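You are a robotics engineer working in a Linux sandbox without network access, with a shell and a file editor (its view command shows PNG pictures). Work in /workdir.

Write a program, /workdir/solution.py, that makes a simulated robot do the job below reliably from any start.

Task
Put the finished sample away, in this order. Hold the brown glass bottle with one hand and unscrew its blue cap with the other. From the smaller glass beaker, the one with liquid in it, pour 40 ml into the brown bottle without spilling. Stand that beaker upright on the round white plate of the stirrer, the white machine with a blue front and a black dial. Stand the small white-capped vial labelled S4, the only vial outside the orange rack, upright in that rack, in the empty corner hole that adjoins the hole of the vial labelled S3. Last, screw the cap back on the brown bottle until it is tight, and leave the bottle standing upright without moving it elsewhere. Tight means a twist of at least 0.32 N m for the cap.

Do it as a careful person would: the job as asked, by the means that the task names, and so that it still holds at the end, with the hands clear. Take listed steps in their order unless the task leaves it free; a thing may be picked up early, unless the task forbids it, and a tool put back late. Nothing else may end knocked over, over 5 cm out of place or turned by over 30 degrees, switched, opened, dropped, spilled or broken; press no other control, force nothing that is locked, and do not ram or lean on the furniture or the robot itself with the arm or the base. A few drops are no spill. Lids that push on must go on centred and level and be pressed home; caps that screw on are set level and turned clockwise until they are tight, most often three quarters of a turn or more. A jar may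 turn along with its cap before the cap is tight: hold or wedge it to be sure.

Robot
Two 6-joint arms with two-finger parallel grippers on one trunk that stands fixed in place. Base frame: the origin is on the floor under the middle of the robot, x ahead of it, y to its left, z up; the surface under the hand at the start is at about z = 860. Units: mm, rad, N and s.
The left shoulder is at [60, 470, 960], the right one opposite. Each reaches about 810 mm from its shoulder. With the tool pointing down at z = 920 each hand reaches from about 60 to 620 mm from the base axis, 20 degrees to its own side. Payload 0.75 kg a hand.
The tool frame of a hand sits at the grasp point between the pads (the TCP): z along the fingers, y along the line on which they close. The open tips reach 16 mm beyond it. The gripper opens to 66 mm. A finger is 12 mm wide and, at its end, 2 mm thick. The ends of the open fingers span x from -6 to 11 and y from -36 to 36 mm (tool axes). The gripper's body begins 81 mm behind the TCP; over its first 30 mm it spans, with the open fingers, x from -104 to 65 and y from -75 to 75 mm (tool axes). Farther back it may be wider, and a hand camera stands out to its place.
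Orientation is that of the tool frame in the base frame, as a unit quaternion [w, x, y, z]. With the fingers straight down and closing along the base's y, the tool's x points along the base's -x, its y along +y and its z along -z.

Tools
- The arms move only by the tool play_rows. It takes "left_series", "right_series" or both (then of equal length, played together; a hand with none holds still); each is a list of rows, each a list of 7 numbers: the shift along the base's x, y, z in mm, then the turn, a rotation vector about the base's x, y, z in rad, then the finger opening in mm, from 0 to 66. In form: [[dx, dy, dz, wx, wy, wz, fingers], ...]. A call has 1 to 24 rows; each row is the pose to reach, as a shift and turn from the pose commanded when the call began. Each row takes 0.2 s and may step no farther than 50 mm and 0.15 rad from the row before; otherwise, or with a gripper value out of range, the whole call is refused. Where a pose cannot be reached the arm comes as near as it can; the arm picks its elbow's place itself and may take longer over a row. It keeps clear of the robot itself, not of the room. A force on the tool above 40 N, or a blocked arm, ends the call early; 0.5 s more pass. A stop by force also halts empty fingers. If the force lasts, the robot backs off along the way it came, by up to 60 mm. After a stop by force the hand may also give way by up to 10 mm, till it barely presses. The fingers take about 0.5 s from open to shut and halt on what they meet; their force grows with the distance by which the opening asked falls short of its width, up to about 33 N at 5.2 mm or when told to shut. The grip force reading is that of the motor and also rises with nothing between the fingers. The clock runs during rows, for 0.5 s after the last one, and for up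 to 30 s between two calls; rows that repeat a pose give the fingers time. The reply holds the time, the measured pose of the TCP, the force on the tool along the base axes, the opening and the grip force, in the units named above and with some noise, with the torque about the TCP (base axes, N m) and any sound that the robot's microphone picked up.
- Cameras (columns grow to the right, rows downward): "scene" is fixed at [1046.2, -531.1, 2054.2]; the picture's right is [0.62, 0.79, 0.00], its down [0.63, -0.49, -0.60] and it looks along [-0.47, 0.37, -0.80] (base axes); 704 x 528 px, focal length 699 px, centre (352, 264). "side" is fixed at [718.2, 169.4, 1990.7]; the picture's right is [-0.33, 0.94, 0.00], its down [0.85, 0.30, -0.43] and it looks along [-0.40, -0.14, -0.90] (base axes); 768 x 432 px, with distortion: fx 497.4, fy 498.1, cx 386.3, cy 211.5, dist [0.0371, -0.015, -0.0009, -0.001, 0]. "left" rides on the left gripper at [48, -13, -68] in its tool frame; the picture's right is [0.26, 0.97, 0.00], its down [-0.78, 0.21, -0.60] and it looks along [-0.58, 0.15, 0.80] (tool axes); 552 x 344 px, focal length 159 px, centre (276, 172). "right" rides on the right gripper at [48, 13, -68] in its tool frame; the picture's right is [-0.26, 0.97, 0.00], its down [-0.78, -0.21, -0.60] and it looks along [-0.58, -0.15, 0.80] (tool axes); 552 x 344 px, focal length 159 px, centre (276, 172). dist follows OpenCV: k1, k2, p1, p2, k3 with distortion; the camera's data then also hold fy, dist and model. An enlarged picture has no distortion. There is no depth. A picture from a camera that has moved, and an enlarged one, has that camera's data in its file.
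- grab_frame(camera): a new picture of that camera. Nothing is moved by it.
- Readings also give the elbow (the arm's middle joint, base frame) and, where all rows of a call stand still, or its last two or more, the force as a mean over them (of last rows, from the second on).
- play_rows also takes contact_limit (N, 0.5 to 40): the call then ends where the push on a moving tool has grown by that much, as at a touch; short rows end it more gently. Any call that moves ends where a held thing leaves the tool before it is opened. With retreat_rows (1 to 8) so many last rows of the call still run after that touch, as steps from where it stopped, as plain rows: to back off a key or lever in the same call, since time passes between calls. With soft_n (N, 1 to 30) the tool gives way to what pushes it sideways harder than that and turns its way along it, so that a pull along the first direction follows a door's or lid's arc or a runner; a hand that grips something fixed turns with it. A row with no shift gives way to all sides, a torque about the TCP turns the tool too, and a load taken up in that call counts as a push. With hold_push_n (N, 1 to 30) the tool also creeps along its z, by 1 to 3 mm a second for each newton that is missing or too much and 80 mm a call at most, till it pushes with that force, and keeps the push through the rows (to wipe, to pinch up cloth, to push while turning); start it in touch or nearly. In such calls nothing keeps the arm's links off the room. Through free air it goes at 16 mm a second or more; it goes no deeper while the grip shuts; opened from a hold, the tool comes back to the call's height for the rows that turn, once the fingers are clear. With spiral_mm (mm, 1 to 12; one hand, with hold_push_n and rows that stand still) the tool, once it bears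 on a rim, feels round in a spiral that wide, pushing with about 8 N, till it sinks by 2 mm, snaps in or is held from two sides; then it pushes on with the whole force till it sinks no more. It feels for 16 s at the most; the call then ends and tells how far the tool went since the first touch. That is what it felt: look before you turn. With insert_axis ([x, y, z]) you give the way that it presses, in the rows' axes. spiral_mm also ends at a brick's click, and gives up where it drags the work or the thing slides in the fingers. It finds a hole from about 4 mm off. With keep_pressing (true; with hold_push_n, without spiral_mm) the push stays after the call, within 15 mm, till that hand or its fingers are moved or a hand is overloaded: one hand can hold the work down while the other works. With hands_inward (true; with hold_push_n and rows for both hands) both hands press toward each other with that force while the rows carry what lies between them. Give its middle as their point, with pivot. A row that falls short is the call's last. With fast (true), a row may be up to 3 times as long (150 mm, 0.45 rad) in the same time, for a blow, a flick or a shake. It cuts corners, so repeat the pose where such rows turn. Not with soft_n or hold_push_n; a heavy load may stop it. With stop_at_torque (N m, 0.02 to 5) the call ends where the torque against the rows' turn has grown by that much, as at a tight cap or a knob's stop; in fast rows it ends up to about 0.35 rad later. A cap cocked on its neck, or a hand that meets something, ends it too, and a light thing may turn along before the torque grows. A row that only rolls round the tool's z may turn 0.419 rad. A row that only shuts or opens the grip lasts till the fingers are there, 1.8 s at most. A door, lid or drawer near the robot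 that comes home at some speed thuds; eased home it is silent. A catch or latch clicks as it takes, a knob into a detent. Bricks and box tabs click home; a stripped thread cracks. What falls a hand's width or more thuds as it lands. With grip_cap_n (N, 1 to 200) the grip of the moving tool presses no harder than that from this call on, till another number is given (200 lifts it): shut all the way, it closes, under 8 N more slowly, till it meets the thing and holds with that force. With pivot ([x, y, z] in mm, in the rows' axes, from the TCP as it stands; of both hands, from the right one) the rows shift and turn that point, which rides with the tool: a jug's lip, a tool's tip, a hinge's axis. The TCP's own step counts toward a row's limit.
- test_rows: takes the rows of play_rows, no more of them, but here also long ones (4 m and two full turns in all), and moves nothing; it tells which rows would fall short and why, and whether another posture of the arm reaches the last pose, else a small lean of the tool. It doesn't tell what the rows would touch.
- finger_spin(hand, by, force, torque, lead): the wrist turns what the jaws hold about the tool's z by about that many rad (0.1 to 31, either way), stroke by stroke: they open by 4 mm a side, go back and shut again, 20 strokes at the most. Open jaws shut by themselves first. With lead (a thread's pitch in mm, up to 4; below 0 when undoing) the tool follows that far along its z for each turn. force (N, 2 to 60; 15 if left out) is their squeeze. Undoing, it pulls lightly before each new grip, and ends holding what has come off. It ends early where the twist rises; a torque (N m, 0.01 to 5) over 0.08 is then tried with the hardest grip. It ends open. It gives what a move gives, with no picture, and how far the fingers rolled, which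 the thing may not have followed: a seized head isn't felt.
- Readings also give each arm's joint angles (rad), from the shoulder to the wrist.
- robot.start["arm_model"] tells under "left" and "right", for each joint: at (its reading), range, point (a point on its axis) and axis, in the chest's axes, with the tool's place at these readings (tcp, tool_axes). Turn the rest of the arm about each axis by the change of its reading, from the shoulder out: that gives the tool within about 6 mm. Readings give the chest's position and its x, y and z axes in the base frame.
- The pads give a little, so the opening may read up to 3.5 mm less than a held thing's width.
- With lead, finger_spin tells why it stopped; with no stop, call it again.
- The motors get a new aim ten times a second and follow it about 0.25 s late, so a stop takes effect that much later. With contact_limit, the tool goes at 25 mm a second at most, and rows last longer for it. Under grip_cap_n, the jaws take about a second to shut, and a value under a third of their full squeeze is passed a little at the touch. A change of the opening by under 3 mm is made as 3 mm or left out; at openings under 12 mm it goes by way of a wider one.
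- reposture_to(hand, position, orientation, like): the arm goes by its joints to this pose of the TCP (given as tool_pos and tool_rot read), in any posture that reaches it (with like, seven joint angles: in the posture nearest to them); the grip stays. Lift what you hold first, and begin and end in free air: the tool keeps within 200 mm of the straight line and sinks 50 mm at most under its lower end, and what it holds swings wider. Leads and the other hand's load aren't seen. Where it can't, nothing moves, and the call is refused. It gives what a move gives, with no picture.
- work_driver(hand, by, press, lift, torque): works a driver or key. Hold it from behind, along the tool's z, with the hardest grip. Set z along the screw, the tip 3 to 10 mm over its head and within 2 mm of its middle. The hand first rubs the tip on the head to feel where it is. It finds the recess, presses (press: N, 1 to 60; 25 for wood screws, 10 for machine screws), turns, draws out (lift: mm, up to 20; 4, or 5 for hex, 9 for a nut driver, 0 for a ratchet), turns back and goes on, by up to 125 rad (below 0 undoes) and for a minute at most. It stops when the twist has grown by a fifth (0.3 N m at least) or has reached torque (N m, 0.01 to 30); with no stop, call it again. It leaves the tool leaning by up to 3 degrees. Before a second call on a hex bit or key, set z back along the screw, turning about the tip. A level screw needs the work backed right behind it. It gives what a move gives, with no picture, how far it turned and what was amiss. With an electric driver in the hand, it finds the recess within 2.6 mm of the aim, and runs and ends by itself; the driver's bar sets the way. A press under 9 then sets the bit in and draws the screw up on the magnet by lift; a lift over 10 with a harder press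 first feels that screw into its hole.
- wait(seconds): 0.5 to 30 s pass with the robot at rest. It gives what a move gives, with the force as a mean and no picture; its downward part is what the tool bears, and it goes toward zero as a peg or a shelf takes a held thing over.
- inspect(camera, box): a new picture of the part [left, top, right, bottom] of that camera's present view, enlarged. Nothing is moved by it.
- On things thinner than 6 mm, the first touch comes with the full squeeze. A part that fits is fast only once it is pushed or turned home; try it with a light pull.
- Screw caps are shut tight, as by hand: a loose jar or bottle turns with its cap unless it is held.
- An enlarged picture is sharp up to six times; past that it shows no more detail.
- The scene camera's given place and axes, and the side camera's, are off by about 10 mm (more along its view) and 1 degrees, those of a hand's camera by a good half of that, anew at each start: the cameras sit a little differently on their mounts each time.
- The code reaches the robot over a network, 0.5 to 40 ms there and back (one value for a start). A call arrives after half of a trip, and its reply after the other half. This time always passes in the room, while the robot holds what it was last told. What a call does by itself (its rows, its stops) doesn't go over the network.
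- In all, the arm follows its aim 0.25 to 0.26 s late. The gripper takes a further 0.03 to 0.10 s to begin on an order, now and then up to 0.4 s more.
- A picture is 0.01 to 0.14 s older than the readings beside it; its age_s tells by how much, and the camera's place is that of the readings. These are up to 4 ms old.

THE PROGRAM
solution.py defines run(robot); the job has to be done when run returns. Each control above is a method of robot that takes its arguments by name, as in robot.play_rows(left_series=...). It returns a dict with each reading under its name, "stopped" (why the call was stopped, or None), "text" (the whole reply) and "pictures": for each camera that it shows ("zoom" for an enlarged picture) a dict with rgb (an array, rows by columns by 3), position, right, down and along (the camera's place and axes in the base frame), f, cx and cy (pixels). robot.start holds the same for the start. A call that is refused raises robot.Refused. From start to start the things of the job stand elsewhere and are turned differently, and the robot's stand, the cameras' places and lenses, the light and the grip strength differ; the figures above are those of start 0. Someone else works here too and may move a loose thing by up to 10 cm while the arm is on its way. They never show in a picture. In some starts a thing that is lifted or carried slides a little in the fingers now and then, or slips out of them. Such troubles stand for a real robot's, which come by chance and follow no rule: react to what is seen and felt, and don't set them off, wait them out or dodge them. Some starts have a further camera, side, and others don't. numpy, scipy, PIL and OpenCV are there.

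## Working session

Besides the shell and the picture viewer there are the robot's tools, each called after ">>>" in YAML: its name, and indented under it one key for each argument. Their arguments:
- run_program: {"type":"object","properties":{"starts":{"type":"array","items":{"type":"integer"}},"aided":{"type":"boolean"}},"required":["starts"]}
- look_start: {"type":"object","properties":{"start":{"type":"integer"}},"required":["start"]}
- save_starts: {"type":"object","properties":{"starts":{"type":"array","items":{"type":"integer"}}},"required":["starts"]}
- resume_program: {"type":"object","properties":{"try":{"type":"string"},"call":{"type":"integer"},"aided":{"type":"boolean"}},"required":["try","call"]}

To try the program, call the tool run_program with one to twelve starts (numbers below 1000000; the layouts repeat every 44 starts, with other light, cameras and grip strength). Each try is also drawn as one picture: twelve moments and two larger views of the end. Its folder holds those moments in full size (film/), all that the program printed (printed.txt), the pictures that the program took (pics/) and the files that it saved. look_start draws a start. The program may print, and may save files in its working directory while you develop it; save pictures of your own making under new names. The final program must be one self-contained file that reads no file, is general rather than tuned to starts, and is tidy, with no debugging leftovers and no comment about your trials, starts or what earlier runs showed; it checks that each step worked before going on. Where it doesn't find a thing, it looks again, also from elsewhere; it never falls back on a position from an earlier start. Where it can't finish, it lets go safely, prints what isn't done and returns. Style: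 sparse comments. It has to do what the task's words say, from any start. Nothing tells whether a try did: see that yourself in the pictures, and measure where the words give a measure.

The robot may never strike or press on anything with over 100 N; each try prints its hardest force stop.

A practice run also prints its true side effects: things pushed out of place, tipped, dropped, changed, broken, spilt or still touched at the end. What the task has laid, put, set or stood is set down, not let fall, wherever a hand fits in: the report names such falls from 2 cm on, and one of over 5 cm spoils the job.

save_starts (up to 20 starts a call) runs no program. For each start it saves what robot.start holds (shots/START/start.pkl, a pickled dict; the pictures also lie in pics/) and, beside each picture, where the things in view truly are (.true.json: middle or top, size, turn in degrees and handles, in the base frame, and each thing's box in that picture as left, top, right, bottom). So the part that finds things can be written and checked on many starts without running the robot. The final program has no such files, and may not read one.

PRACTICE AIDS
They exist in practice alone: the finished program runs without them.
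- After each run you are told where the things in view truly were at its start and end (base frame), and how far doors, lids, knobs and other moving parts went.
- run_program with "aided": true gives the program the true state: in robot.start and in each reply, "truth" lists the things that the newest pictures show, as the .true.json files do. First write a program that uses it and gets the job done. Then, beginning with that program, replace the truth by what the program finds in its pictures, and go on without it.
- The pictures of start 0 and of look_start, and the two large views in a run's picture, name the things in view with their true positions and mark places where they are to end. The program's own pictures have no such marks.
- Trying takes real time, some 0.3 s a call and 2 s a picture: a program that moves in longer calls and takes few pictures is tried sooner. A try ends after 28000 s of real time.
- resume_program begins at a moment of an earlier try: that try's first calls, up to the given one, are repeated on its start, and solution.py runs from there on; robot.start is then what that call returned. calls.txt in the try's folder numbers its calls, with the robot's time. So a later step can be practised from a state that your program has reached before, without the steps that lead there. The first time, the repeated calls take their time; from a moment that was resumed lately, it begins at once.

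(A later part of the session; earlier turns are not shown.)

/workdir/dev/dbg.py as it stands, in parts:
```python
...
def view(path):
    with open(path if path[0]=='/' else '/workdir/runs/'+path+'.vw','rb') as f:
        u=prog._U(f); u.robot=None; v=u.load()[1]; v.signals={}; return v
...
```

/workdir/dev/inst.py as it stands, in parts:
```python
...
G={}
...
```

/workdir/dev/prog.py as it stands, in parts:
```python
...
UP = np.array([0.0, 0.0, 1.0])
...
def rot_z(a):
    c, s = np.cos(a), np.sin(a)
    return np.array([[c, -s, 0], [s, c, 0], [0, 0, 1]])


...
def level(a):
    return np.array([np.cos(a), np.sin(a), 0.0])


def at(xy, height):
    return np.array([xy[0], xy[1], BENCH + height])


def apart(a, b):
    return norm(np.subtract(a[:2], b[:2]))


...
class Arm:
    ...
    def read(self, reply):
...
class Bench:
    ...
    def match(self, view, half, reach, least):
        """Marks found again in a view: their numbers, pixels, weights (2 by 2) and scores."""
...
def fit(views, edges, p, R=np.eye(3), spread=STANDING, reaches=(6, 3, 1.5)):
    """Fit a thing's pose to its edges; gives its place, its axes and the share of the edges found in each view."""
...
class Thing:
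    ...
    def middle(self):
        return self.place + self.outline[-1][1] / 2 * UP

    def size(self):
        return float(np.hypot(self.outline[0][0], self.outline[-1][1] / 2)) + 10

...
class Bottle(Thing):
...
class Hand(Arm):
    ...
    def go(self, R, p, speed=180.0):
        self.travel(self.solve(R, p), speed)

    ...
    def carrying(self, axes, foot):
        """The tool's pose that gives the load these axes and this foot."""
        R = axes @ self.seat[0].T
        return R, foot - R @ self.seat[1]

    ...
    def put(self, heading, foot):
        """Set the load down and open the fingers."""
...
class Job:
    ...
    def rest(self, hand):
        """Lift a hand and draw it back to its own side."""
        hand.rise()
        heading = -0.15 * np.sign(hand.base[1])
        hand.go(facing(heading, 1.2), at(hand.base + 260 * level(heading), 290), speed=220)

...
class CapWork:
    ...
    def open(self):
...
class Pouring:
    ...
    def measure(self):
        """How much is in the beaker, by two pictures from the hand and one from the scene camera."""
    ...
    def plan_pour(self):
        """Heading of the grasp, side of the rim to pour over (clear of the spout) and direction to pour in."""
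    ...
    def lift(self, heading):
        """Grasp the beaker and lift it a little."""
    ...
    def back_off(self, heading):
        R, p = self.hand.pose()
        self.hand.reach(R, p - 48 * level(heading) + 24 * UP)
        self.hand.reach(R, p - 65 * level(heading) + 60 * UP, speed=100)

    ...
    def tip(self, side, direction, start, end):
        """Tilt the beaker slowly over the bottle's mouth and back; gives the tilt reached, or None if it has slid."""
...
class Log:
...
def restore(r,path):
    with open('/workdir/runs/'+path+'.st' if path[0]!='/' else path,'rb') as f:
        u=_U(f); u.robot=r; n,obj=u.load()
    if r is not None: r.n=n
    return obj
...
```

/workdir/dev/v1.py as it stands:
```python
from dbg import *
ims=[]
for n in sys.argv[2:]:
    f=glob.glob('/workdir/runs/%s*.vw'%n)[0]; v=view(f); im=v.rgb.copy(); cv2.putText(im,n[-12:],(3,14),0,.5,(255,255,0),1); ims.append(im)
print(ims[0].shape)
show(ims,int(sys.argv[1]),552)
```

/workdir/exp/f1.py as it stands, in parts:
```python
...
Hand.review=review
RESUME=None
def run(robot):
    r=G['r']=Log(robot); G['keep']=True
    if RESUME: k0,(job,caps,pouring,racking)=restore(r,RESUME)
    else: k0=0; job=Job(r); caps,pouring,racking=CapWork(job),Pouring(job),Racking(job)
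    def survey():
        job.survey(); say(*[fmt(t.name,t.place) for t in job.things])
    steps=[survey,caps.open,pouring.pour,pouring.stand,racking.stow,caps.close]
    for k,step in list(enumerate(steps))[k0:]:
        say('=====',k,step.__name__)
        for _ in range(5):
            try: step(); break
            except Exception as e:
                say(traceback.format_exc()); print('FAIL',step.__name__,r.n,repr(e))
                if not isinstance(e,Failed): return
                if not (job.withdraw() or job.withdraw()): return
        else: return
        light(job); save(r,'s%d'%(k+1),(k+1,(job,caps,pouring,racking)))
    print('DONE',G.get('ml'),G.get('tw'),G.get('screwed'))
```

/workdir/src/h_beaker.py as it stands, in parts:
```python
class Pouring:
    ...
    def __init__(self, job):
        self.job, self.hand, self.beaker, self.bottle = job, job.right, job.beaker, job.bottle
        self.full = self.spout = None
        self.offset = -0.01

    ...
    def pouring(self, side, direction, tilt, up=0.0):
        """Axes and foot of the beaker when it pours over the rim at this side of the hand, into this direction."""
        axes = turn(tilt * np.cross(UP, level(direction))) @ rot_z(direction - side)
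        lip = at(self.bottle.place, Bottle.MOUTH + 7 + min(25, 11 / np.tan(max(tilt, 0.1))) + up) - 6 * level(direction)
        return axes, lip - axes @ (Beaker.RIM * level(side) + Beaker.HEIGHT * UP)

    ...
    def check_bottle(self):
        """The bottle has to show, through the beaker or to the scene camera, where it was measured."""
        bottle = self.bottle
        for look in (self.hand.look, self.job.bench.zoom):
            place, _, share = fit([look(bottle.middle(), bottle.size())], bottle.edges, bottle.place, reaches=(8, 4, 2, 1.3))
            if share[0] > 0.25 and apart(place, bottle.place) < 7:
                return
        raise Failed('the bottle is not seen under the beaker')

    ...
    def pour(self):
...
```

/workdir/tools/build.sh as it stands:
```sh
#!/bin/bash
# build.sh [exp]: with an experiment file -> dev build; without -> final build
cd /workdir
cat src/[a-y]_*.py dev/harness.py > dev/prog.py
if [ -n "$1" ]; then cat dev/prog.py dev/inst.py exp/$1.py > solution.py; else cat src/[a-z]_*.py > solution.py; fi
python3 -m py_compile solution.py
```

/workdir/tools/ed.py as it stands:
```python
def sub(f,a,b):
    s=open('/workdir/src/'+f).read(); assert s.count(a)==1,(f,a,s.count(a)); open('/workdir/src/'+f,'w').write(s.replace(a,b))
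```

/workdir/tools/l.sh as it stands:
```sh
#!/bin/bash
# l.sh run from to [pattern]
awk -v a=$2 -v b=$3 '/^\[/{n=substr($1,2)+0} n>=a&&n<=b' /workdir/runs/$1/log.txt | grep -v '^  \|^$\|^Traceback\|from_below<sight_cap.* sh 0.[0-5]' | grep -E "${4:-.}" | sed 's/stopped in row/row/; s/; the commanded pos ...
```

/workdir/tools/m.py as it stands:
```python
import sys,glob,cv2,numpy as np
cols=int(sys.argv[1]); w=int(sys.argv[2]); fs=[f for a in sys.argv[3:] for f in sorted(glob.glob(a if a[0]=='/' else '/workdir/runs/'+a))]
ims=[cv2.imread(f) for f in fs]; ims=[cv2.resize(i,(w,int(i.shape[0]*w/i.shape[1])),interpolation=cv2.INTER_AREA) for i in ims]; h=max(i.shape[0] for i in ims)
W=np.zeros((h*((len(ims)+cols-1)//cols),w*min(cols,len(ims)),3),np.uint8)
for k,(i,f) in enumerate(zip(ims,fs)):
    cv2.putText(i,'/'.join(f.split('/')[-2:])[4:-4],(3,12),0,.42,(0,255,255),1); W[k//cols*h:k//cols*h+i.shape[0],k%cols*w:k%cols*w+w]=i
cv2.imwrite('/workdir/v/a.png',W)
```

View /workdir/v/a.png

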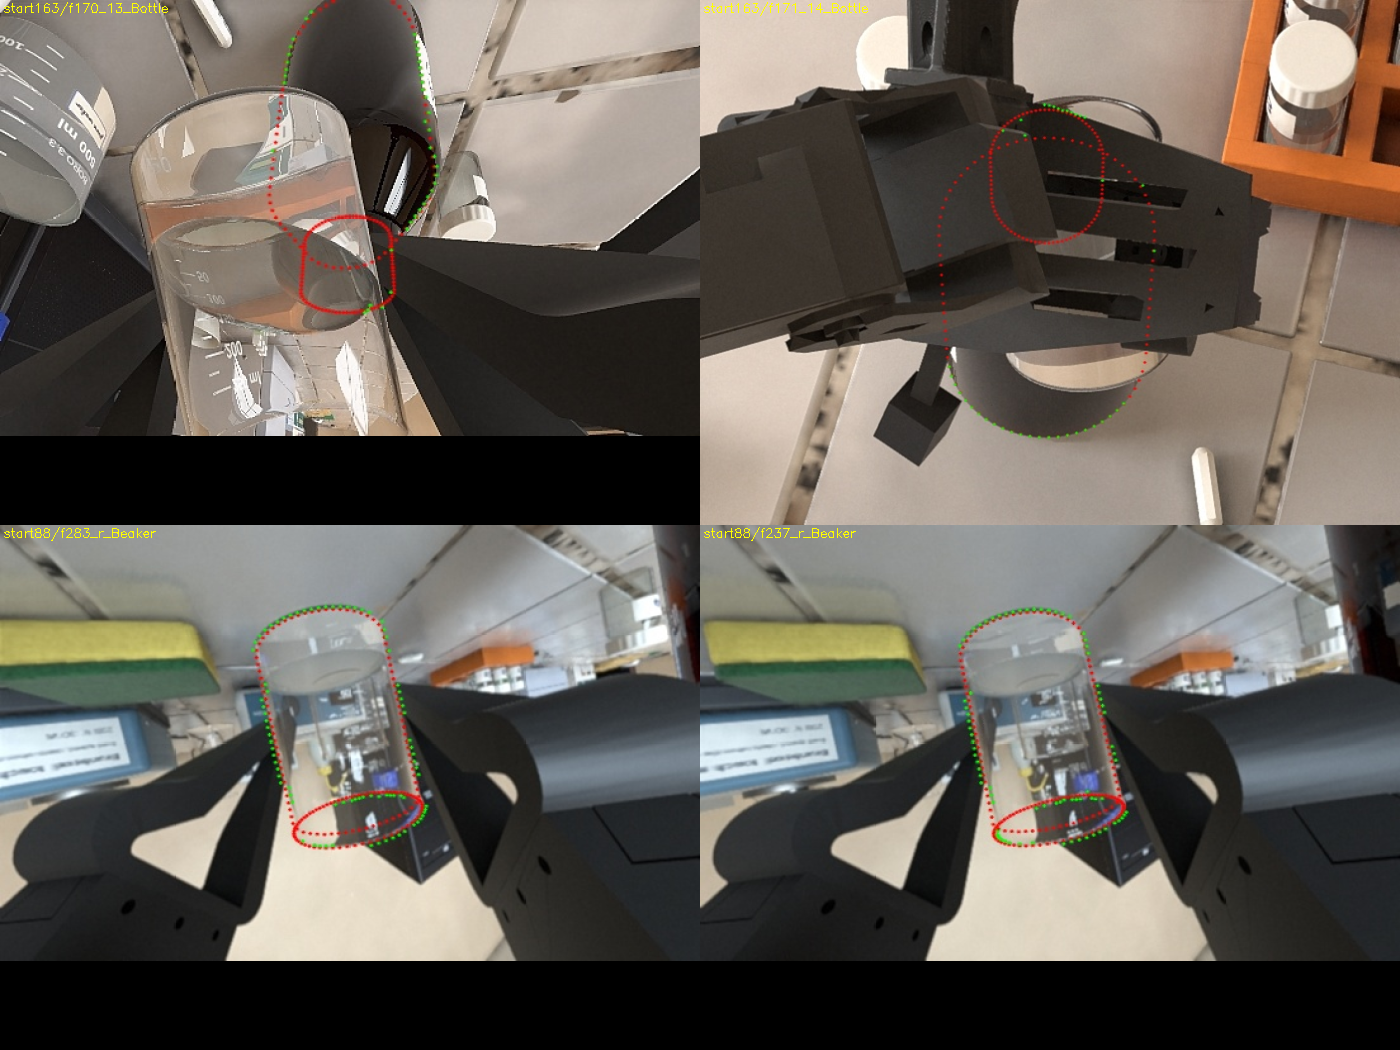

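```bash
cd /workdir; cat src/c_fit.py; cat dev/dbg.py dev/inst.py | head -120
```

```text
def tones(rgb, floor=15):
    """Colours on a scale on which a step of 1 is about one percent."""
    return 100 * np.log(rgb.astype(np.float32) + floor)


def brightness(rgb):
    return tones(rgb).mean(2)


def darkness(rgb):
    return -brightness(rgb)


def blueness(rgb):
    return 1.5 * tones(rgb, 80) @ np.float32([-1, 0, 1])


def orangeness(rgb):
    return tones(rgb) @ np.float32([1.3, 0, -1])


def wetness(rgb):
    return tones(rgb) @ np.float32([-2.3, 0.9, 0.9])


def streaks(rgb):
    """The direction of the slope of brightness, as a vector at twice its angle."""
    grey = cv2.GaussianBlur(brightness(rgb), (0, 0), 0.6)
    x, y = cv2.Sobel(grey, -1, 1, 0) / 8, cv2.Sobel(grey, -1, 0, 1) / 8
    a, b, power = (cv2.GaussianBlur(image, (0, 0), 1.0) for image in (x * x - y * y, 2 * x * y, x * x + y * y))
    return np.dstack([a, b]) / (power + 4)[..., None]


def ring(radius, z, n=72):
    a = np.arange(n) * 2 * np.pi / n
    return np.c_[radius * np.cos(a), radius * np.sin(a), np.full(n, float(z))]


def rectangle(middle, size, z, n=12):
    s, o = (np.arange(n) + 1) / (n + 1) - 0.5, np.full(n, 0.5)
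    return np.c_[middle[0] + size[0] * np.r_[s, o, -s, -o], middle[1] + size[1] * np.r_[-o, s, o, -s], np.full(4 * n, float(z))]


class Edge:
    """A contour of a thing: a step down in a signal from inside to outside, or a line of some width."""

    def __init__(self, points, signal, contrast, width=0.0, hull=False, either=False, keep=None):
        self.cloud, self.signal, self.contrast = np.vstack(points), signal, contrast
        self.width, self.hull, self.either, self.keep = width, hull, either, keep

    def points(self, project):
        if not self.hull:
            return self.cloud
        uv = project(self.cloud)
        hull = cv2.convexHull(uv.astype(np.float32), returnPoints=False).ravel()
        hull = np.r_[hull, hull[0]]
        way = np.r_[0, np.cumsum(np.linalg.norm(np.diff(uv[hull], axis=0), axis=1))]
        stops = np.linspace(0, way[-1], 90, endpoint=False)
        return np.column_stack([np.interp(stops, way, self.cloud[hull, k]) for k in range(3)])

    def strength(self, inner, on, outer):
        if not self.width:
            return np.abs(inner - outer) if self.either else inner - outer
        ridge = on - 0.7 * np.maximum(inner, outer) - 0.3 * np.minimum(inner, outer)
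        return np.maximum(ridge, 0.7 * np.minimum(inner, outer) + 0.3 * np.maximum(inner, outer) - on) if self.either else ridge

    def seek(self, view, place, reach):
        """Where the contour lies in a view, up to reach mm off: points, pixels, normals per mm, count of points in view."""
        points = self.points(lambda cloud: view.project(place(cloud)))
        uv = view.project(place(points))
        scale = view.f / max(view.depth(place(points)).mean(), 20)
        soft = max(1.0, 0.35 * scale * self.width if self.width else 0.1 * scale * reach)
        along = np.roll(uv, -1, 0) - np.roll(uv, 1, 0)
        out = along[:, ::-1] * [1, -1] / np.maximum(np.linalg.norm(along, axis=1, keepdims=True), 1e-6)
        out *= np.sign(((uv - uv.mean(0)) * out).sum())
        n = int(2 * (reach * scale + 6 * soft))
        steps = np.arange(-n, n + 1) / 2
        spots = uv[:, None] + steps[:, None] * out[:, None]
        values = sum(view.sample(view.signal(self.signal), spots + k * along[:, None] / 8) for k in (-1, 0, 1)) / 3
        values = cv2.GaussianBlur(values, (2 * int(6 * soft) + 1, 1), 2 * soft, borderType=cv2.BORDER_REPLICATE)
        gap = int(round((5 if self.width else 3) * soft))
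        score = self.strength(np.roll(values, gap, 1), values, np.roll(values, -gap, 1))
        peak = (score >= np.roll(score, 1, 1)) & (score >= np.roll(score, -1, 1)) & (np.abs(steps) <= reach * scale + 0.5)
        merit = np.tanh(score / (4 * self.contrast)) * (1 - 0.5 * (steps / (reach * scale + 1)) ** 2)
        k = np.where(peak, merit, -2).argmax(1)
        a, b, c = (score[np.arange(len(k)), k + d] for d in (-1, 0, 1))
        shown = view.inside(uv, 3) & (True if self.keep is None else self.keep(points))
        good = shown & peak.any(1) & (b > self.contrast)
        offset = steps[k] + 0.25 * (a - c) / np.minimum(a + c - 2 * b, -1e-6)
        return points[good], (uv + offset[:, None] * out)[good], out[good] / scale, shown.sum()

    def alignment(self, view, axes, feet):
        """For each foot, how well the contour runs along the picture's lines. One seen edge-on counts less."""
        points = self.points(lambda cloud: view.project(feet.mean(0) + cloud @ axes.T))
        uv = view.project(feet[:, None] + points @ axes.T)
        x, y = (np.roll(uv, -1, 1) - np.roll(uv, 1, 1)).transpose(2, 0, 1)
        a, b = view.sample(view.signal(streaks), uv).transpose(2, 0, 1)
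        length = np.hypot(x, y) + 1e-6
        along = (a * (y * y - x * x) - 2 * b * x * y) / length ** 2 * view.inside(uv, 1)
        width = np.abs((uv[..., 0] * y - uv[..., 1] * x).sum(1)) / length.sum(1)
        return along[:, slice(None) if self.keep is None else self.keep(points)].mean(1) * np.minimum(1, 0.6 + width / 20)


STANDING = (10, 10, 1, 1e-5, 1e-5, 1e-5)


def tamed(misses):
    return 0.5 * np.sign(misses) * np.sqrt(np.log1p(misses ** 2))


def fit(views, edges, p, R=np.eye(3), spread=STANDING, reaches=(6, 3, 1.5)):
    """Fit a thing's pose to its edges; gives its place, its axes and the share of the edges found in each view."""
    p0, spread, x = np.array(p, float), np.array(spread, float), np.zeros(6)

    def placed(y, points):
        return p0 + y[:3] + points @ (turn(y[3:]) @ R).T

    def misses(y):
        return [((views[i].project(placed(y, points)) - uv) * out).sum(1) for i, points, uv, out, _ in found]

    for reach in reaches:
        found = [(i, *edge.seek(view, lambda points: placed(x, points), reach)) for i, view in enumerate(views) for edge in edges]
        x = least_squares(lambda y: np.r_[tamed(np.concatenate(misses(y)) * 4 / reach), y / spread], x,
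                          x_scale=spread, max_nfev=25).x
    share = np.zeros((2, len(views)))
    for m, (i, *_, n) in zip(misses(x), found):
        share[:, i] += (np.abs(m) < 0.5 * reaches[-1]).sum(), n
    return p0 + x[:3], turn(x[3:]) @ R, share[0] / np.maximum(share[1], 30)


class Plane:
    """A level grid on which pictures are laid to search them for things of known height."""

    def __init__(self, low, high, step=1.5):
        self.step = step
        self.xy = np.dstack(np.meshgrid(np.arange(low[0], high[0], step), np.arange(low[1], high[1], step), indexing='ij'))

    def lay(self, view, signal, height):
        """A view's signal on the grid at this height, and where it is in view and sharp."""
        points = np.dstack([self.xy, np.full(self.xy.shape[:2], BENCH + height)])
        uv = view.project(points)
        blur = ((points - view.p) ** 2).sum(2) / max(view.p[2] - BENCH - height, 1) / view.f
        return view.sample(view.signal(signal), uv), view.inside(uv, 1) & (view.depth(points) > 10) & (blur < 6)

    def circles(self, view, radius, height, signal, contrast, line=False):
        """For each place, the share of a circle round it that shows in the view."""
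        flat, valid = self.lay(view, signal, height)
        flat = cv2.GaussianBlur(flat, (0, 0), 0.7)
        edge = Edge([ring(radius, height)], signal, contrast, width=line)

        def moved(image, d):
            shift = np.float32([[1, 0, -d[1] / self.step], [0, 1, -d[0] / self.step]])
            return cv2.warpAffine(image, shift, image.shape[::-1], borderMode=cv2.BORDER_REPLICATE)

        total = np.zeros_like(flat)
        for out in ring(1, 0, 20):
            across = np.cross(UP, out)
            smooth = (moved(flat, 2 * across) + moved(flat, -2 * across)) / 2
            gap = out * (3 if line else 2)
            strength = edge.strength(moved(smooth, -gap), smooth, moved(smooth, gap))
            total += moved(np.clip(strength / contrast, -0.5, 1) * valid, radius * out) / 20
        return total

    def peaks(self, score, count=3, gap=30):
        """The best places and their scores."""
        score, found = score.copy(), []
        for _ in range(count):
            best = np.unravel_index(score.argmax(), score.shape)
            found.append((at(self.xy[best], 0), float(score[best])))
            score[np.linalg.norm(self.xy - self.xy[best], axis=2) < gap] = -1
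        return found

    def search(self, views, circles, count=3):
        """The places at which most views show these circles."""
        shares = np.sort([sum(self.circles(view, *circle) for circle in circles) for view in views], axis=0)
        return self.peaks(shares[-max(2, len(views) // 4):].mean(0), count)
import sys; sys.path.insert(0,'/workdir/dev')
from prog import *
import prog, glob
def view(path):
    with open(path if path[0]=='/' else '/workdir/runs/'+path+'.vw','rb') as f:
        u=prog._U(f); u.robot=None; v=u.load()[1]; v.signals={}; return v
def logs(run):
    out=[]
    with open('/workdir/runs/'+run+'/log.pkl','rb') as f:
        while True:
            try: out.append(pickle.load(f))
            except EOFError: return out
def circ(c,r,n=90):
    a=np.linspace(0,2*np.pi,n); return np.array(c)+r*np.c_[np.cos(a),np.sin(a),0*a]
def overlay(v,curves,scale=1,col=(255,0,0)):
    im=cv2.resize(v.rgb,None,fx=scale,fy=scale,interpolation=cv2.INTER_CUBIC).copy()
    for c in curves:
        for p in v.project(c)*scale-.5: 
            if abs(p).max()<5000: cv2.circle(im,(int(p[0]*16),int(p[1]*16)),10,col,-1,cv2.LINE_AA,4)
    return im
def show(ims,cols=3,w=640,out='/workdir/v/a.png'):
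    ims=[cv2.resize(i,(w,int(i.shape[0]*w/i.shape[1])),interpolation=cv2.INTER_AREA) for i in ims]; h=max(i.shape[0] for i in ims)
    W=np.zeros((h*((len(ims)+cols-1)//cols),w*min(cols,len(ims)),3),np.uint8)
    for k,i in enumerate(ims): W[k//cols*h:k//cols*h+i.shape[0],k%cols*w:k%cols*w+w]=i if i.ndim==3 else i[...,None]
    cv2.imwrite(out,W[...,::-1])
DS=[2,3,5,11,13,14,16,19,25,31,35]
def data(s):
    b,L,R,D=restore(None,'020_start%d/data'%s); A={'left':L,'right':R}
    def fresh(v): v.signals={}; return v
    for a,v in D['cal']: fresh(v)
    D['views']=[fresh(v.placed(*A[a].eye(v.q))) for a,v in D['cal']]+[fresh(b.overview)]
    for k in ('ks','br','bl','rack','vial','label'):
        if k in D: fresh(D[k])
    for v in D['k']: fresh(v)
    return b,L,R,D
def drawfit(v,edges,p,R=np.eye(3),reach=1.5,scale=1.5):
    im=cv2.resize(v.rgb,None,fx=scale,fy=scale,interpolation=cv2.INTER_CUBIC).copy(); place=lambda c:p+c@R.T
    def dots(uv,col,r):
        for q in uv*scale-.5:
            if abs(q).max()<5000: cv2.circle(im,(int(q[0]*16),int(q[1]*16)),r,col,-1,cv2.LINE_AA,4)
    for e in edges:
        dots(v.project(place(e.points(lambda c:v.project(place(c))))),(255,0,0),14)
        dots(e.seek(v,place,reach)[1],(0,255,0),14)
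    return im


import inspect as _insp, traceback
G={}
def drawfit(v,edges,p,R=np.eye(3),reach=1.5,scale=1.0):
    im=cv2.resize(v.rgb,None,fx=scale,fy=scale,interpolation=cv2.INTER_CUBIC).copy(); place=lambda c:p+c@R.T
    def dots(uv,col,r):
        for q in uv*scale-.5:
            if abs(q).max()<5000: cv2.circle(im,(int(q[0]*16),int(q[1]*16)),r,col,-1,cv2.LINE_AA,4)
    for e in edges:
        dots(v.project(place(e.points(lambda c:v.project(place(c))))),(255,0,0),12)
        dots(e.seek(v,place,reach)[1],(0,255,0),12)
    return im
def say(*a):
    r=G['r']; print('[%d t%.0f]'%(r.n,r.last.get('t',0)),*a,flush=True,file=G.setdefault('f',None) or G.update(f=open('log.txt','a')) or G['f'])
def who(k=2,n=2): return '<'.join(f.function for f in _insp.stack()[k:k+n])
TN={'Bottle':('lab bottle',68),'Cap':('cap',13),'Beaker':('small beaker',36),'Vial':('sample vial',28),'Plate':('stirrer plate',70)}
def true_of(name):
    t=G['r'].truth.get(name)
    if name=='sample vial': t=G['r'].vial
    return None if t is None else np.array(t.get('centre',t.get('top')),float)
_fit=fit
def fit(views,edges,p,R=np.eye(3),*a,**k):
    out=_fit(views,edges,p,R,*a,**k)
    fr=_insp.stack()[1]; me=fr.frame.f_locals.get('self'); w=who(2,3); cl=type(me).__name__
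    if cl=='NoneType': cl='Cap'
    if cl=='CapWork': cl='Cap' if edges[0].signal is blueness else 'Bottle'
    if cl=='Pouring': cl='Bottle'
    if cl=='Racking': cl='Vial'
    e=''
    if cl in TN and 'follow' not in w and true_of(TN[cl][0]) is not None: e='err %s'%(out[0]+out[1][:,2]*TN[cl][1]-true_of(TN[cl][0]))
    say('fit',cl,w,'sh',' '.join('%.2f'%s for s in out[2]),out[0]-[0,0,BENCH],'moved',out[0]-p,'tilt%.1f'%np.degrees(np.arccos(min(1,out[1][2,2]))),e)
    G['k']=G.get('k',0)+1; name='f%03d_%d_%s'%(G['r'].n,G['k'],cl)
    cv2.imwrite(name+'.jpg',drawfit(views[-1],edges,out[0],out[1])[...,::-1])
    if G.get('keep'):
        v=copy.copy(views[-1]); v.signals={}; v.fit=(p,R,out); keep(name,v)
    return out
_play=Arm.play
def _p(self,aims,grip=None,**o):
    s=_play(self,aims,grip,**o)
    if s or extra(self.reply)[1:] or G.get('verbose'): say(self.side,who(3,4),'stop:',s,*ft(self),'w%.1f'%self.width,self.pose()[1]-[0,0,BENCH],extra(self.reply))
    return s
Arm.play=_p
def watch(cls,name,after):
    f=getattr(cls,name)
    def g(self,*a,**k):
        out=f(self,*a,**k); m=after(self,out,*a); m and say(cls.__name__+'.'+name,m); return out
    setattr(cls,name,g)
def fmt(*a): return ' '.join('%.2f'%x if isinstance(x,(float,np.floating)) else str(x) for x in a)
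def light(job):
    for v in [job.bench.given,job.bench.overview]+[s[1] for s in job.bench.sightings]: v.signals.clear()
    for s in job.bench.sightings: s[1].rgb=s[1].rgb[:1,:1].copy()
```

```bash
cd /workdir/dev; cat > chk.py <<'EOF'
from dbg import *
import re,os
names=[]
for log in sorted(glob.glob('/workdir/runs/03[14]_*/log.txt')):
    d=os.path.dirname(log)
    for l in open(log):
        m=re.match(r'\[(\d+) .*fit Bottle check_bottle',l)
        if m: names+=glob.glob(d+'/f%03d_*_Bottle.vw'%int(m[1]))
for n in sorted(set(names)):
    v=view(n); p=v.fit[0]; hand=v.p[2]<1400
    row=[]
    for E in (Bottle.BODY,):
        pl,_,sh=fit([v],E,p,reaches=(8,4,2,1.3)); row.append('%.2f d%.1f'%(sh[0],apart(pl,p)))
        for d in (10,16,30,60):
            best=0
            for a in np.arange(8)*np.pi/4:
                q=p+d*level(a); pl,_,sh=fit([v],E,q,reaches=(8,4,2,1.3))
                if apart(pl,q)<7: best=max(best,sh[0])
            row.append('%.2f'%best)
    print(n[14:-10],'hand' if hand else 'scene','%.2f'%v.fit[2][2][0],*row,flush=True)
EOF
python3 chk.py
```

```text
031_start106/f158_13 hand 0.38 0.51 d2.2 0.28 0.28 0.21 0.18
031_start106/f211_20 hand 0.35 0.46 d2.4 0.23 0.24 0.25 0.13
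031_start119/f203_20 hand 0.26 0.41 d1.3 0.21 0.24 0.16 0.31
031_start119/f251_27 hand 0.40 0.44 d0.8 0.21 0.19 0.12 0.27
031_start131/f153_13 hand 0.40 0.55 d1.3 0.23 0.10 0.11 0.09
031_start131/f204_20 hand 0.46 0.47 d1.4 0.24 0.24 0.11 0.09
031_start131/f250_27 hand 0.42 0.45 d1.3 0.00 0.12 0.13 0.13
031_start93/f146_13 hand 0.26 0.40 d0.2 0.13 0.08 0.11 0.06
031_start93/f196_20 hand 0.35 0.40 d0.2 0.21 0.17 0.14 0.23
031_start93/f242_27 hand 0.37 0.40 d0.5 0.19 0.15 0.16 0.12
031_start93/f291_34 hand 0.31 0.47 d0.3 0.19 0.19 0.14 0.11
031_start94/f166_13 hand 0.33 0.44 d1.3 0.13 0.19 0.12 0.18
031_start94/f254_27 hand 0.40 0.44 d1.8 0.14 0.21 0.15 0.24
031_start99/f172_13 hand 0.35 0.55 d2.1 0.00 0.22 0.20 0.12
031_start99/f222_20 hand 0.48 0.55 d2.1 0.26 0.22 0.22 0.12
034_start143/f173_13 hand 0.33 0.53 d1.6 0.00 0.19 0.23 0.14
034_start143/f222_20 hand 0.40 0.47 d1.7 0.25 0.18 0.20 0.21
034_start145/f182_13 hand 0.23 0.38 d2.1 0.14 0.14 0.13 0.20
034_start145/f183_14 scene 0.71 0.70 d1.2 0.00 0.14 0.40 0.19
034_start145/f230_21 hand 0.33 0.45 d2.1 0.15 0.18 0.17 0.18
034_start146/f165_13 hand 0.35 0.58 d0.8 0.21 0.21 0.13 0.19
034_start146/f215_20 hand 0.47 0.56 d0.6 0.22 0.25 0.15 0.18
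034_start148/f168_13 hand 0.42 0.57 d0.8 0.15 0.22 0.18 0.14
034_start148/f223_20 hand 0.50 0.63 d0.3 0.17 0.19 0.26 0.13
034_start150/f185_13 hand 0.41 0.60 d2.0 0.08 0.26 0.23 0.18
034_start150/f234_20 hand 0.47 0.67 d1.7 0.12 0.24 0.22 0.12
034_start163/f170_13 hand 0.21 0.37 d3.4 0.00 0.17 0.12 0.13
034_start163/f171_14 scene 0.22 0.28 d1.4 0.12 0.12 0.18 0.12
034_start163/f216_22 hand 0.24 0.39 d2.9 0.00 0.25 0.12 0.11
034_start163/f217_23 scene 0.18 0.28 d1.6 0.13 0.12 0.13 0.10
034_start163/f260_31 hand 0.21 0.37 d2.6 0.00 0.21 0.12 0.13
034_start163/f261_32 scene 0.20 0.28 d1.5 0.12 0.13 0.17 0.12
034_start163/f307_40 hand 0.24 0.41 d2.9 0.25 0.22 0.15 0.14
034_start163/f308_41 scene 0.14 0.21 d1.6 0.10 0.14 0.16 0.12
034_start163/f352_49 hand 0.22 0.39 d2.7 0.18 0.10 0.14 0.12
034_start163/f353_50 scene 0.18 0.26 d1.4 0.10 0.12 0.14 0.11
034_start22/f141_13 hand 0.39 0.54 d0.5 0.00 0.09 0.12 0.16
034_start22/f188_20 hand 0.50 0.58 d0.4 0.00 0.22 0.11 0.16
034_start88/f145_13 hand 0.25 0.41 d0.3 0.00 0.14 0.11 0.09
034_start88/f146_14 scene 0.79 0.82 d3.8 0.82 0.12 0.22 0.17
034_start88/f196_21 hand 0.41 0.50 d0.4 0.22 0.17 0.19 0.17
034_start88/f241_28 hand 0.37 0.42 d0.4 0.19 0.19 0.12 0.17
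```

```bash
cd /workdir; PYTHONPATH=tools python3 - <<'EOF'
from ed import sub
sub('h_beaker.py', '''        """The bottle has to show, through the beaker or to the scene camera, where it was measured."""
        bottle = self.bottle
        for look in (self.hand.look, self.job.bench.zoom):
            place, _, share = fit([look(bottle.middle(), bottle.size())], bottle.edges, bottle.place, reaches=(8, 4, 2, 1.3))
            if share[0] > 0.25 and apart(place, bottle.place) < 7:
                return
        raise''', '''        """The bottle has to show where it was measured. Less of it will do if it has proved to be hidden there."""
        bottle = self.bottle
        least = 0.2 if self.missed is not None and apart(self.missed, bottle.place) < 4 else 0.32
        for look in (self.hand.look, self.job.bench.zoom):
            place, _, share = fit([look(bottle.middle(), bottle.size())], bottle.BODY, bottle.place, reaches=(8, 4, 2, 1.3))
            if share[0] > least and apart(place, bottle.place) < 7:
                return
        self.missed = bottle.place
        raise''')
sub('h_beaker.py', "self.full = self.spout = None", "self.full = self.spout = self.missed = None")
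EOF
grep ===== runs/034_start148/log.txt runs/034_start146/log.txt
python3 - <<'EOF'
s=open('/workdir/exp/f1.py').read()
head=s[:s.index('RESUME=None')]
open('/workdir/exp/head.py','w').write(head)
open('/workdir/exp/v1.py','w').write(head+'''
def run(robot):
    r=G['r']=Log(robot); G['keep']=True
    k0,(job,caps,pouring,racking)=restore(r,'034_start148/s2')
    pouring.missed=None
    job.look_at=lambda *a:None; pouring.check_bottle=lambda:None
    job.things[0].place=at((330,-380),0)
    print(job.cap.place)
    pouring.pour(); print(G['ml'])
''')
EOF
tools/build.sh v1
```

```text
runs/034_start148/log.txt:[0 t0] ===== 0 survey
runs/034_start148/log.txt:[54 t104] ===== 1 open
runs/034_start148/log.txt:[145 t342] ===== 2 pour
runs/034_start148/log.txt:[258 t532] ===== 3 stand
runs/034_start148/log.txt:[297 t598] ===== 4 stow
runs/034_start148/log.txt:[346 t680] ===== 5 close
runs/034_start146/log.txt:[0 t0] ===== 0 survey
runs/034_start146/log.txt:[53 t103] ===== 1 open
runs/034_start146/log.txt:[144 t329] ===== 2 pour
runs/034_start146/log.txt:[252 t512] ===== 3 stand
runs/034_start146/log.txt:[289 t574] ===== 4 stow
runs/034_start146/log.txt:[342 t675] ===== 5 close
```

>>> resume_program:
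  try: "034_start148"
  call: 145
  aided: true

```text
start 148: the program ran to its end; ended at 531 s after 103 calls; force stops 0; side effects: spilled 41 ml or g; something was spilt; picture: runs/035_start148/film.png
truly, at the start (base frame, mm): lab bottle middle [376.0, -5.0, 928.0], turned -79.0 degrees; small beaker middle [378.0, -202.0, 896.0], turned 115.0 degrees; stirrer plate top [700.0, -120.0, 930.0], turned -90.0 degrees; sample vial middle [400.0, 100.0, 888.0], turned -90.0 degrees; vial rack back third hole top [583.0, 134.0, 864.0], turned -87.0 degrees; measuring cylinder middle [540.0, -440.0, 985.0], turned -90.0 degrees; jar lid middle [535.0, -620.0, 929.0], turned -100.0 degrees; weighing dish middle [538.0, -535.0, 871.0], turned -90.0 degrees; fluorescence detector zero key middle [601.0, 641.0, 992.0], slid to -0.0 (shut 0.0, open 1.0); salt jar middle [535.0, -620.0, 896.0], turned -100.0 degrees; glass syringe middle [537.0, 374.0, 865.0], turned 86.0 degrees; fluorescence detector read key middle [601.0, 641.0, 961.0], slid to -0.0 (shut 0.0, open 1.0); cell lid middle [694.0, 511.0, 1059.0], turned to -0.0 degrees (shut 0.0, open 120.0); syringe plunger middle [531.0, 296.0, 865.0], slid to -0.0 (shut 0.0, open 60.0); fluorescence detector ok key middle [600.0, 669.0, 953.0], slid to -0.0 (shut 0.0, open 1.0); sealed reference cell middle [608.0, 389.0, 891.0], turned -94.0 degrees
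truly, at the end (base frame, mm): lab bottle middle [376.0, -7.0, 928.0], turned -79.0 degrees; small beaker middle [383.0, -199.0, 896.0], turned 115.0 degrees; stirrer plate top [700.0, -120.0, 930.0], turned -90.0 degrees; sample vial middle [400.0, 100.0, 888.0], turned -90.0 degrees; vial rack back third hole top [583.0, 134.0, 864.0], turned -87.0 degrees; sponge middle [525.0, -250.0, 873.0]; medium beaker middle [535.0, -110.0, 907.0], turned -70.0 degrees; stirrer dial middle [586.0, -159.0, 894.0], turned to 0.0 degrees (shut 0.0, open 180.0); measuring cylinder middle [540.0, -440.0, 985.0], turned -90.0 degrees; mixer cup middle [630.0, -330.0, 951.0], slid to -0.0 (shut 0.0, open 4.0); vortex mixer middle [630.0, -330.0, 899.0], turned -95.0 degrees; stir bar middle [538.0, -11.0, 864.0], turned -70.0 degrees; cap middle [358.0, 247.0, 873.0], turned 32.0 degrees; vial cap middle [400.0, 100.0, 914.0], turned -90.0 degrees; glass syringe middle [537.0, 374.0, 865.0], turned 86.0 degrees; magnetic stirrer middle [690.0, -120.0, 895.0], turned -88.0 degrees
truly, parts that move: fluorescence detector zero key slides from 0 (shut) to 1 (open) mm: -0 at the start, -0 to -0 on the way, -0 at the end; fluorescence detector read key slides from 0 (shut) to 1 (open) mm: -0 at the start, -0 to -0 on the way, -0 at the end; cell lid turns from 0 (shut) to 120 (open) degrees: -0 at the start, -0 to -0 on the way, -0 at the end; syringe plunger slides from 0 (shut) to 60 (open) mm: -0 at the start, -0 to -0 on the way, -0 at the end; fluorescence detector ok key slides from 0 (shut) to 1 (open) mm: -0 at the start, -0 to -0 on the way, -0 at the end; mixer cup slides from 0 (shut) to 4 (open) mm: -0 at the start, -0 to -0 on the way, -0 at the end; stirrer dial turns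 from 0 (shut) to 180 (open) degrees: 0 at the start, 0 to 0 on the way, 0 at the end; spare eject button slides from 0 (shut) to 2 (open) mm: -0 at the start, -0 to -0 on the way, -0 at the end
[351.6 248.5 859.4]
Poured 41.0 ml.
[55.6, 25.1, 14.6]
```

```bash
cd /workdir; python3 - <<'EOF'
head=open('/workdir/exp/head.py').read()
open('/workdir/exp/v2.py','w').write(head+'''
def run(robot):
    r=G['r']=Log(robot); G['keep']=True
    k0,(job,caps,pouring,racking)=restore(r,'034_start148/s3')
    pouring.check_bottle=lambda:None
    job.things[0].place=at((330,-380),0)
    job.beaker.place=at((378,-200),0)
    for h in job.hands: h.aim=h.q
    job.rest(job.right)
    print(pouring.measure())
    heading,side,direction=pouring.plan_pour(); pouring.lift(heading); hand=job.right
    print(pouring.tip(side,direction,1.3,1.68))
    hand.go(*hand.carrying(rot_z(heading),hand.home[1]+40*UP)); hand.put(heading,hand.home[1]); pouring.back_off(heading)
''')
EOF
tools/build.sh v2; tail -2 runs/035_start148/calls.txt
```

```text
247 531.2 s inspect
248 531.4 s inspect
```

>>> resume_program:
  try: "034_start148"
  call: 258
  aided: true

```text
start 148: the program ran to its end; ended at 628 s after 51 calls; force stops 0; side effects: spilled 16 ml or g; something was spilt; picture: runs/036_start148/film.png
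truly, at the start (base frame, mm): lab bottle middle [376.0, -5.0, 928.0], turned -79.0 degrees; small beaker middle [378.0, -202.0, 896.0], turned 115.0 degrees; stirrer plate top [700.0, -120.0, 930.0], turned -90.0 degrees; sample vial middle [400.0, 100.0, 888.0], turned -90.0 degrees; vial rack back third hole top [583.0, 134.0, 864.0], turned -87.0 degrees; measuring cylinder middle [540.0, -440.0, 985.0], turned -90.0 degrees; jar lid middle [535.0, -620.0, 929.0], turned -100.0 degrees; weighing dish middle [538.0, -535.0, 871.0], turned -90.0 degrees; fluorescence detector zero key middle [601.0, 641.0, 992.0], slid to -0.0 (shut 0.0, open 1.0); salt jar middle [535.0, -620.0, 896.0], turned -100.0 degrees; glass syringe middle [537.0, 374.0, 865.0], turned 86.0 degrees; fluorescence detector read key middle [601.0, 641.0, 961.0], slid to -0.0 (shut 0.0, open 1.0); cell lid middle [694.0, 511.0, 1059.0], turned to -0.0 degrees (shut 0.0, open 120.0); syringe plunger middle [531.0, 296.0, 865.0], slid to -0.0 (shut 0.0, open 60.0); fluorescence detector ok key middle [600.0, 669.0, 953.0], slid to -0.0 (shut 0.0, open 1.0); sealed reference cell middle [608.0, 389.0, 891.0], turned -94.0 degrees
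truly, at the end (base frame, mm): lab bottle middle [376.0, -7.0, 928.0], turned -79.0 degrees; small beaker middle [379.0, -194.0, 896.0], turned 116.0 degrees; stirrer plate top [700.0, -120.0, 930.0], turned -90.0 degrees; sample vial middle [400.0, 100.0, 888.0], turned -90.0 degrees; vial rack back third hole top [583.0, 134.0, 864.0], turned -87.0 degrees; sponge middle [525.0, -250.0, 873.0]; medium beaker middle [535.0, -110.0, 907.0], turned -70.0 degrees; stirrer dial middle [586.0, -159.0, 894.0], turned to 0.0 degrees (shut 0.0, open 180.0); measuring cylinder middle [540.0, -440.0, 985.0], turned -90.0 degrees; stir bar middle [538.0, -11.0, 864.0], turned -70.0 degrees; mixer cup middle [630.0, -330.0, 951.0], slid to -0.0 (shut 0.0, open 4.0); vortex mixer middle [630.0, -330.0, 899.0], turned -95.0 degrees; cap middle [358.0, 247.0, 873.0], turned 32.0 degrees; vial cap middle [400.0, 100.0, 914.0], turned -90.0 degrees; glass syringe middle [537.0, 374.0, 865.0], turned 86.0 degrees; syringe plunger middle [531.0, 296.0, 865.0], slid to -0.0 (shut 0.0, open 60.0)
truly, parts that move: fluorescence detector zero key slides from 0 (shut) to 1 (open) mm: -0 at the start, -0 to -0 on the way, -0 at the end; fluorescence detector read key slides from 0 (shut) to 1 (open) mm: -0 at the start, -0 to -0 on the way, -0 at the end; cell lid turns from 0 (shut) to 120 (open) degrees: -0 at the start, -0 to -0 on the way, -0 at the end; syringe plunger slides from 0 (shut) to 60 (open) mm: -0 at the start, -0 to -0 on the way, -0 at the end; fluorescence detector ok key slides from 0 (shut) to 1 (open) mm: -0 at the start, -0 to -0 on the way, -0 at the end; stirrer dial turns from 0 (shut) to 180 (open) degrees: 0 at the start, 0 to 0 on the way, 0 at the end;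 mixer cup slides from 0 (shut) to 4 (open) mm: -0 at the start, -0 to -0 on the way, -0 at the end
15.317219963116594
1.682327625026824
```

```bash
cd /workdir; grep -E "=====|measure [0-9]|content" runs/034_start88/log.txt | head -12;  python3 - <<'EOF'
head=open('/workdir/exp/head.py').read()
open('/workdir/exp/v2.py','w').write(head+'''
def run(robot):
    r=G['r']=Log(robot); G['keep']=True
    k0,(job,caps,pouring,racking)=restore(r,'034_start88/s2')
    pouring.check_bottle=lambda:None
    job.things[0].place=at((330,-370),0)
    print(pouring.measure())
    heading,side,direction=pouring.plan_pour(); pouring.lift(heading); hand=job.right
    print(pouring.tip(side,direction,0.9,1.75))
    hand.go(*hand.carrying(rot_z(heading),hand.home[1]+40*UP)); hand.put(heading,hand.home[1]); pouring.back_off(heading)
''')
EOF
tools/build.sh v2
```

```text
[0 t0] ===== 0 survey
[54 t103] ===== 1 open
[123 t266] ===== 2 pour
[132 t274] Beaker.content 54.93
[132 t274] Beaker.content 56.60
[132 t274] Beaker.content 55.27
[132 t274] Pouring.measure 55.27
[184 t370] Beaker.content 20.65
[184 t370] Beaker.content 22.08
[184 t370] Beaker.content 20.44
[184 t370] Pouring.measure 20.65
[227 t448] Beaker.content 20.63
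```

>>> resume_program:
  try: "034_start88"
  call: 123
  aided: true

```text
start 88: the program ran to its end; ended at 372 s after 55 calls; force stops 2, the hardest at 40 N; side effects: reagent tipped; spilled 56 ml or g; reagent was pushed out of place; something was spilt; picture: runs/037_start88/film.png
truly, at the start (base frame, mm): lab bottle middle [338.0, -192.0, 928.0], turned -178.0 degrees; small beaker middle [437.0, -277.0, 896.0], turned 143.0 degrees; stirrer plate top [700.0, -220.0, 930.0], turned -90.0 degrees; sample vial middle [400.0, 0.0, 888.0], turned -90.0 degrees; vial rack back third hole top [583.0, 34.0, 864.0], turned -87.0 degrees; cap middle [338.0, -192.0, 989.0], turned -178.0 degrees; fluorescence detector zero key middle [601.0, 540.0, 992.0], slid to -0.0 (shut 0.0, open 1.0); fluorescence detector ex key middle [600.0, 560.0, 999.0], slid to -0.0 (shut 0.0, open 1.0); fluorescence detector read key middle [601.0, 540.0, 961.0], slid to -0.0 (shut 0.0, open 1.0); fluorescence detector ok key middle [600.0, 568.0, 953.0], slid to -0.0 (shut 0.0, open 1.0); vial cap middle [400.0, 0.0, 914.0], turned -90.0 degrees; medium beaker middle [535.0, -210.0, 907.0], turned -70.0 degrees; cell lid middle [694.0, 411.0, 1059.0], turned to -0.0 degrees (shut 0.0, open 120.0); bottle cap middle [650.0, -95.0, 1023.0], turned -90.0 degrees; glass syringe middle [537.0, 274.0, 865.0], turned 86.0 degrees; sponge middle [525.0, -350.0, 873.0]
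truly, at the end (base frame, mm): lab bottle middle [497.0, -238.0, 894.0], turned -134.0 degrees; small beaker middle [440.0, -284.0, 896.0], turned 136.0 degrees; stirrer plate top [700.0, -220.0, 930.0], turned -90.0 degrees; sample vial middle [400.0, 0.0, 888.0], turned -90.0 degrees; vial rack back third hole top [583.0, 34.0, 864.0], turned -87.0 degrees; sponge middle [525.0, -350.0, 873.0]; medium beaker middle [559.0, -204.0, 907.0], turned -46.0 degrees; cap middle [328.0, -460.0, 873.0], turned 166.0 degrees; stirrer dial middle [586.0, -259.0, 894.0], turned to 0.0 degrees (shut 0.0, open 180.0); stir bar middle [538.0, -111.0, 864.0], turned -70.0 degrees; vial cap middle [400.0, 0.0, 914.0], turned -90.0 degrees; mixer cup middle [630.0, -430.0, 951.0], slid to -0.0 (shut 0.0, open 4.0); vortex mixer middle [630.0, -430.0, 899.0], turned -95.0 degrees; pure water bottle middle [650.0, -95.0, 946.0], turned -90.0 degrees; measuring cylinder middle [540.0, -540.0, 985.0], turned -90.0 degrees; magnetic stirrer middle [690.0, -220.0, 895.0], turned -88.0 degrees
truly, parts that move: fluorescence detector zero key slides from 0 (shut) to 1 (open) mm: -0 at the start, -0 to -0 on the way, -0 at the end; fluorescence detector ex key slides from 0 (shut) to 1 (open) mm: -0 at the start, -0 to -0 on the way, -0 at the end; fluorescence detector read key slides from 0 (shut) to 1 (open) mm: -0 at the start, -0 to -0 on the way, -0 at the end; fluorescence detector ok key slides from 0 (shut) to 1 (open) mm: -0 at the start, -0 to -0 on the way, -0 at the end; cell lid turns from 0 (shut) to 120 (open) degrees: -0 at the start, -0 to -0 on the way, -0 at the end; stirrer dial turns from 0 (shut) to 180 (open) degrees: 0 at the start, 0 to 0 on the way, 0 at the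 end; mixer cup slides from 0 (shut) to 4 (open) mm: -0 at the start, -0 to -0 on the way, -0 at the end; spare eject button slides from 0 (shut) to 2 (open) mm: -0 at the start, -0 to -0 on the way, -0 at the end
55.122404705153194
1.7516976126428658
```

```bash
cd /workdir; tools/l.sh 034_start88 132 160 | cut -c1-170 | grep -v content; ls runs/034_start88/film runs/034_start88/pics | tr '\n' ' ' | cut -c1-1500; python3 tools/m.py 3 600 '034_start88/f145_13*.jpg' '034_start88/f196_21*.jpg' '034_start88/f241_28*.jpg' '034_start88/f15[158]_r*.jpg'
```

```text
[132 t274] fit Beaker confirm<measure<g sh 0.57 [429.3 -275.2 -1. ] moved [-0.8 2.1 -1. ] tilt0.0 err [-7.7 1.8 -1. ]
[132 t274] fit Beaker confirm<measure<g sh 0.66 [432. -276.5 -1.8] moved [2.6 -1.3 -1.8] tilt0.0 err [-5. 0.5 -1.8]
[132 t274] fit Beaker confirm<measure<g sh 0.61 [430.2 -277.3 1.2] moved [-1.8 -0.8 1.2] tilt0.0 err [-6.8 -0.3 1.2]
[132 t274] Pouring.measure 55.27
[132 t274] Pouring.plan_pour 0.63 0.00 0.79 spout 5.67
[135 t282] fit Beaker confirm<lift<pour sh 0.57 [431.7 -275.6 -0.2] moved [1.6 1.7 -0.2] tilt0.0 err [-5.3 1.4 -0.2]
[139 t290] shut right small beaker 50.70 [431.8 -275.8 36.9]
[141 t292] review Beaker lift<pour same err [-4.1 1.1 -0.1] tilt 0.13 0
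[144 t298] review Beaker tip<g same err [-4.2 -0.2 -1.4] tilt 29.10 29
[145 t298] fit Bottle check_bottle<tip<g sh 0.25 [334.3 -190.9 -0.1] moved [-0.3 0. 0.5] tilt0.0 err [-3.7 0.1 -0.1]
[146 t298] fit Bottle check_bottle<tip<g sh 0.79 [331.1 -189.4 -0.5] moved [-3.5 1.5 0. ] tilt0.0 err [-6.9 1.6 -0.5]
[148 t302] review Beaker tip<g same err [-5.1 -0.4 -1.7] tilt 54.14 54
[151 t308] review Beaker tip<g same err [-5.4 -0.6 -0.6] tilt 61.29 61
[153 t312] review Beaker tip<g same err [-5.2 -0.6 -1.2] tilt 66.73 66
[155 t316] review Beaker tip<g same err [-5.6 -0.5 -1.2] tilt 71.06 71
[158 t324] review Beaker tip<g same err [-5. 0. -0.9] tilt 73.84 73
[159 t328] Pouring.tip 53.66 73.66 73.84 offset -0.57
runs/034_start88/film: 00_0s.png 01_32s.png 02_75s.png 03_103s.png 04_159s.png 05_203s.png 06_267s.png 07_334s.png 08_418s.png 09_527s.png 10_686s.png 11_844s.png  runs/034_start88/pics: 000_left.json 000_left.png 000_right.json 000_right.png 000_scene.json 000_scene.png 000_side.json 000_side.png 003_zoom.json 003_zoom.png 004_zoom.json 004_zoom.png 005_zoom.json 005_zoom.png 006_zoom.json 006_zoom.png 007_zoom.json 007_zoom.png 010_zoom.json 010_zoom.png 012_zoom.json 012_zoom.png 015_zoom.json 015_zoom.png 017_zoom.json 017_zoom.png 020_zoom.json 020_zoom.png 022_zoom.json 022_zoom.png 025_zoom.json 025_zoom.png 027_zoom.json 027_zoom.png 030_zoom.json 030_zoom.png 032_zoom.json 032_zoom.png 034_zoom.json 034_zoom.png 039_zoom.json 039_zoom.png 041_zoom.json 041_zoom.png 044_zoom.json 044_zoom.png 046_zoom.json 046_zoom.png 049_zoom.json 049_zoom.png 051_zoom.json 051_zoom.png 055_zoom.json 055_zoom.png 058_zoom.json 058_zoom.png 060_zoom.json 060_zoom.png 062_zoom.json 062_zoom.png 065_zoom.json 065_zoom.png 075_zoom.json 075_zoom.png 079_zoom.json 079_zoom.png 091_zoom.json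 091_zoom.png 121_zoom.json 121_zoom.png 148_zoom.json 148_zoom.png 151_zoom.json 151_zoom.png 155_zoom.json 155_zoom.png 157_zoom.json 157_zoom.png 158_zoom.json 158_zoom.png 162_zoom.json 162_zoom.png 168_zoom.json 168_zoom.png 172_zoom.json 172_zoom.png 173_zoom.json 173_zoom.png 174_zoom.json 174_zoom.png 176_zoom.json 176_zoom.png 179_zoom.json 179_zoom.png 181_zoom.json 181_zoom.png 184_zoom.json
```

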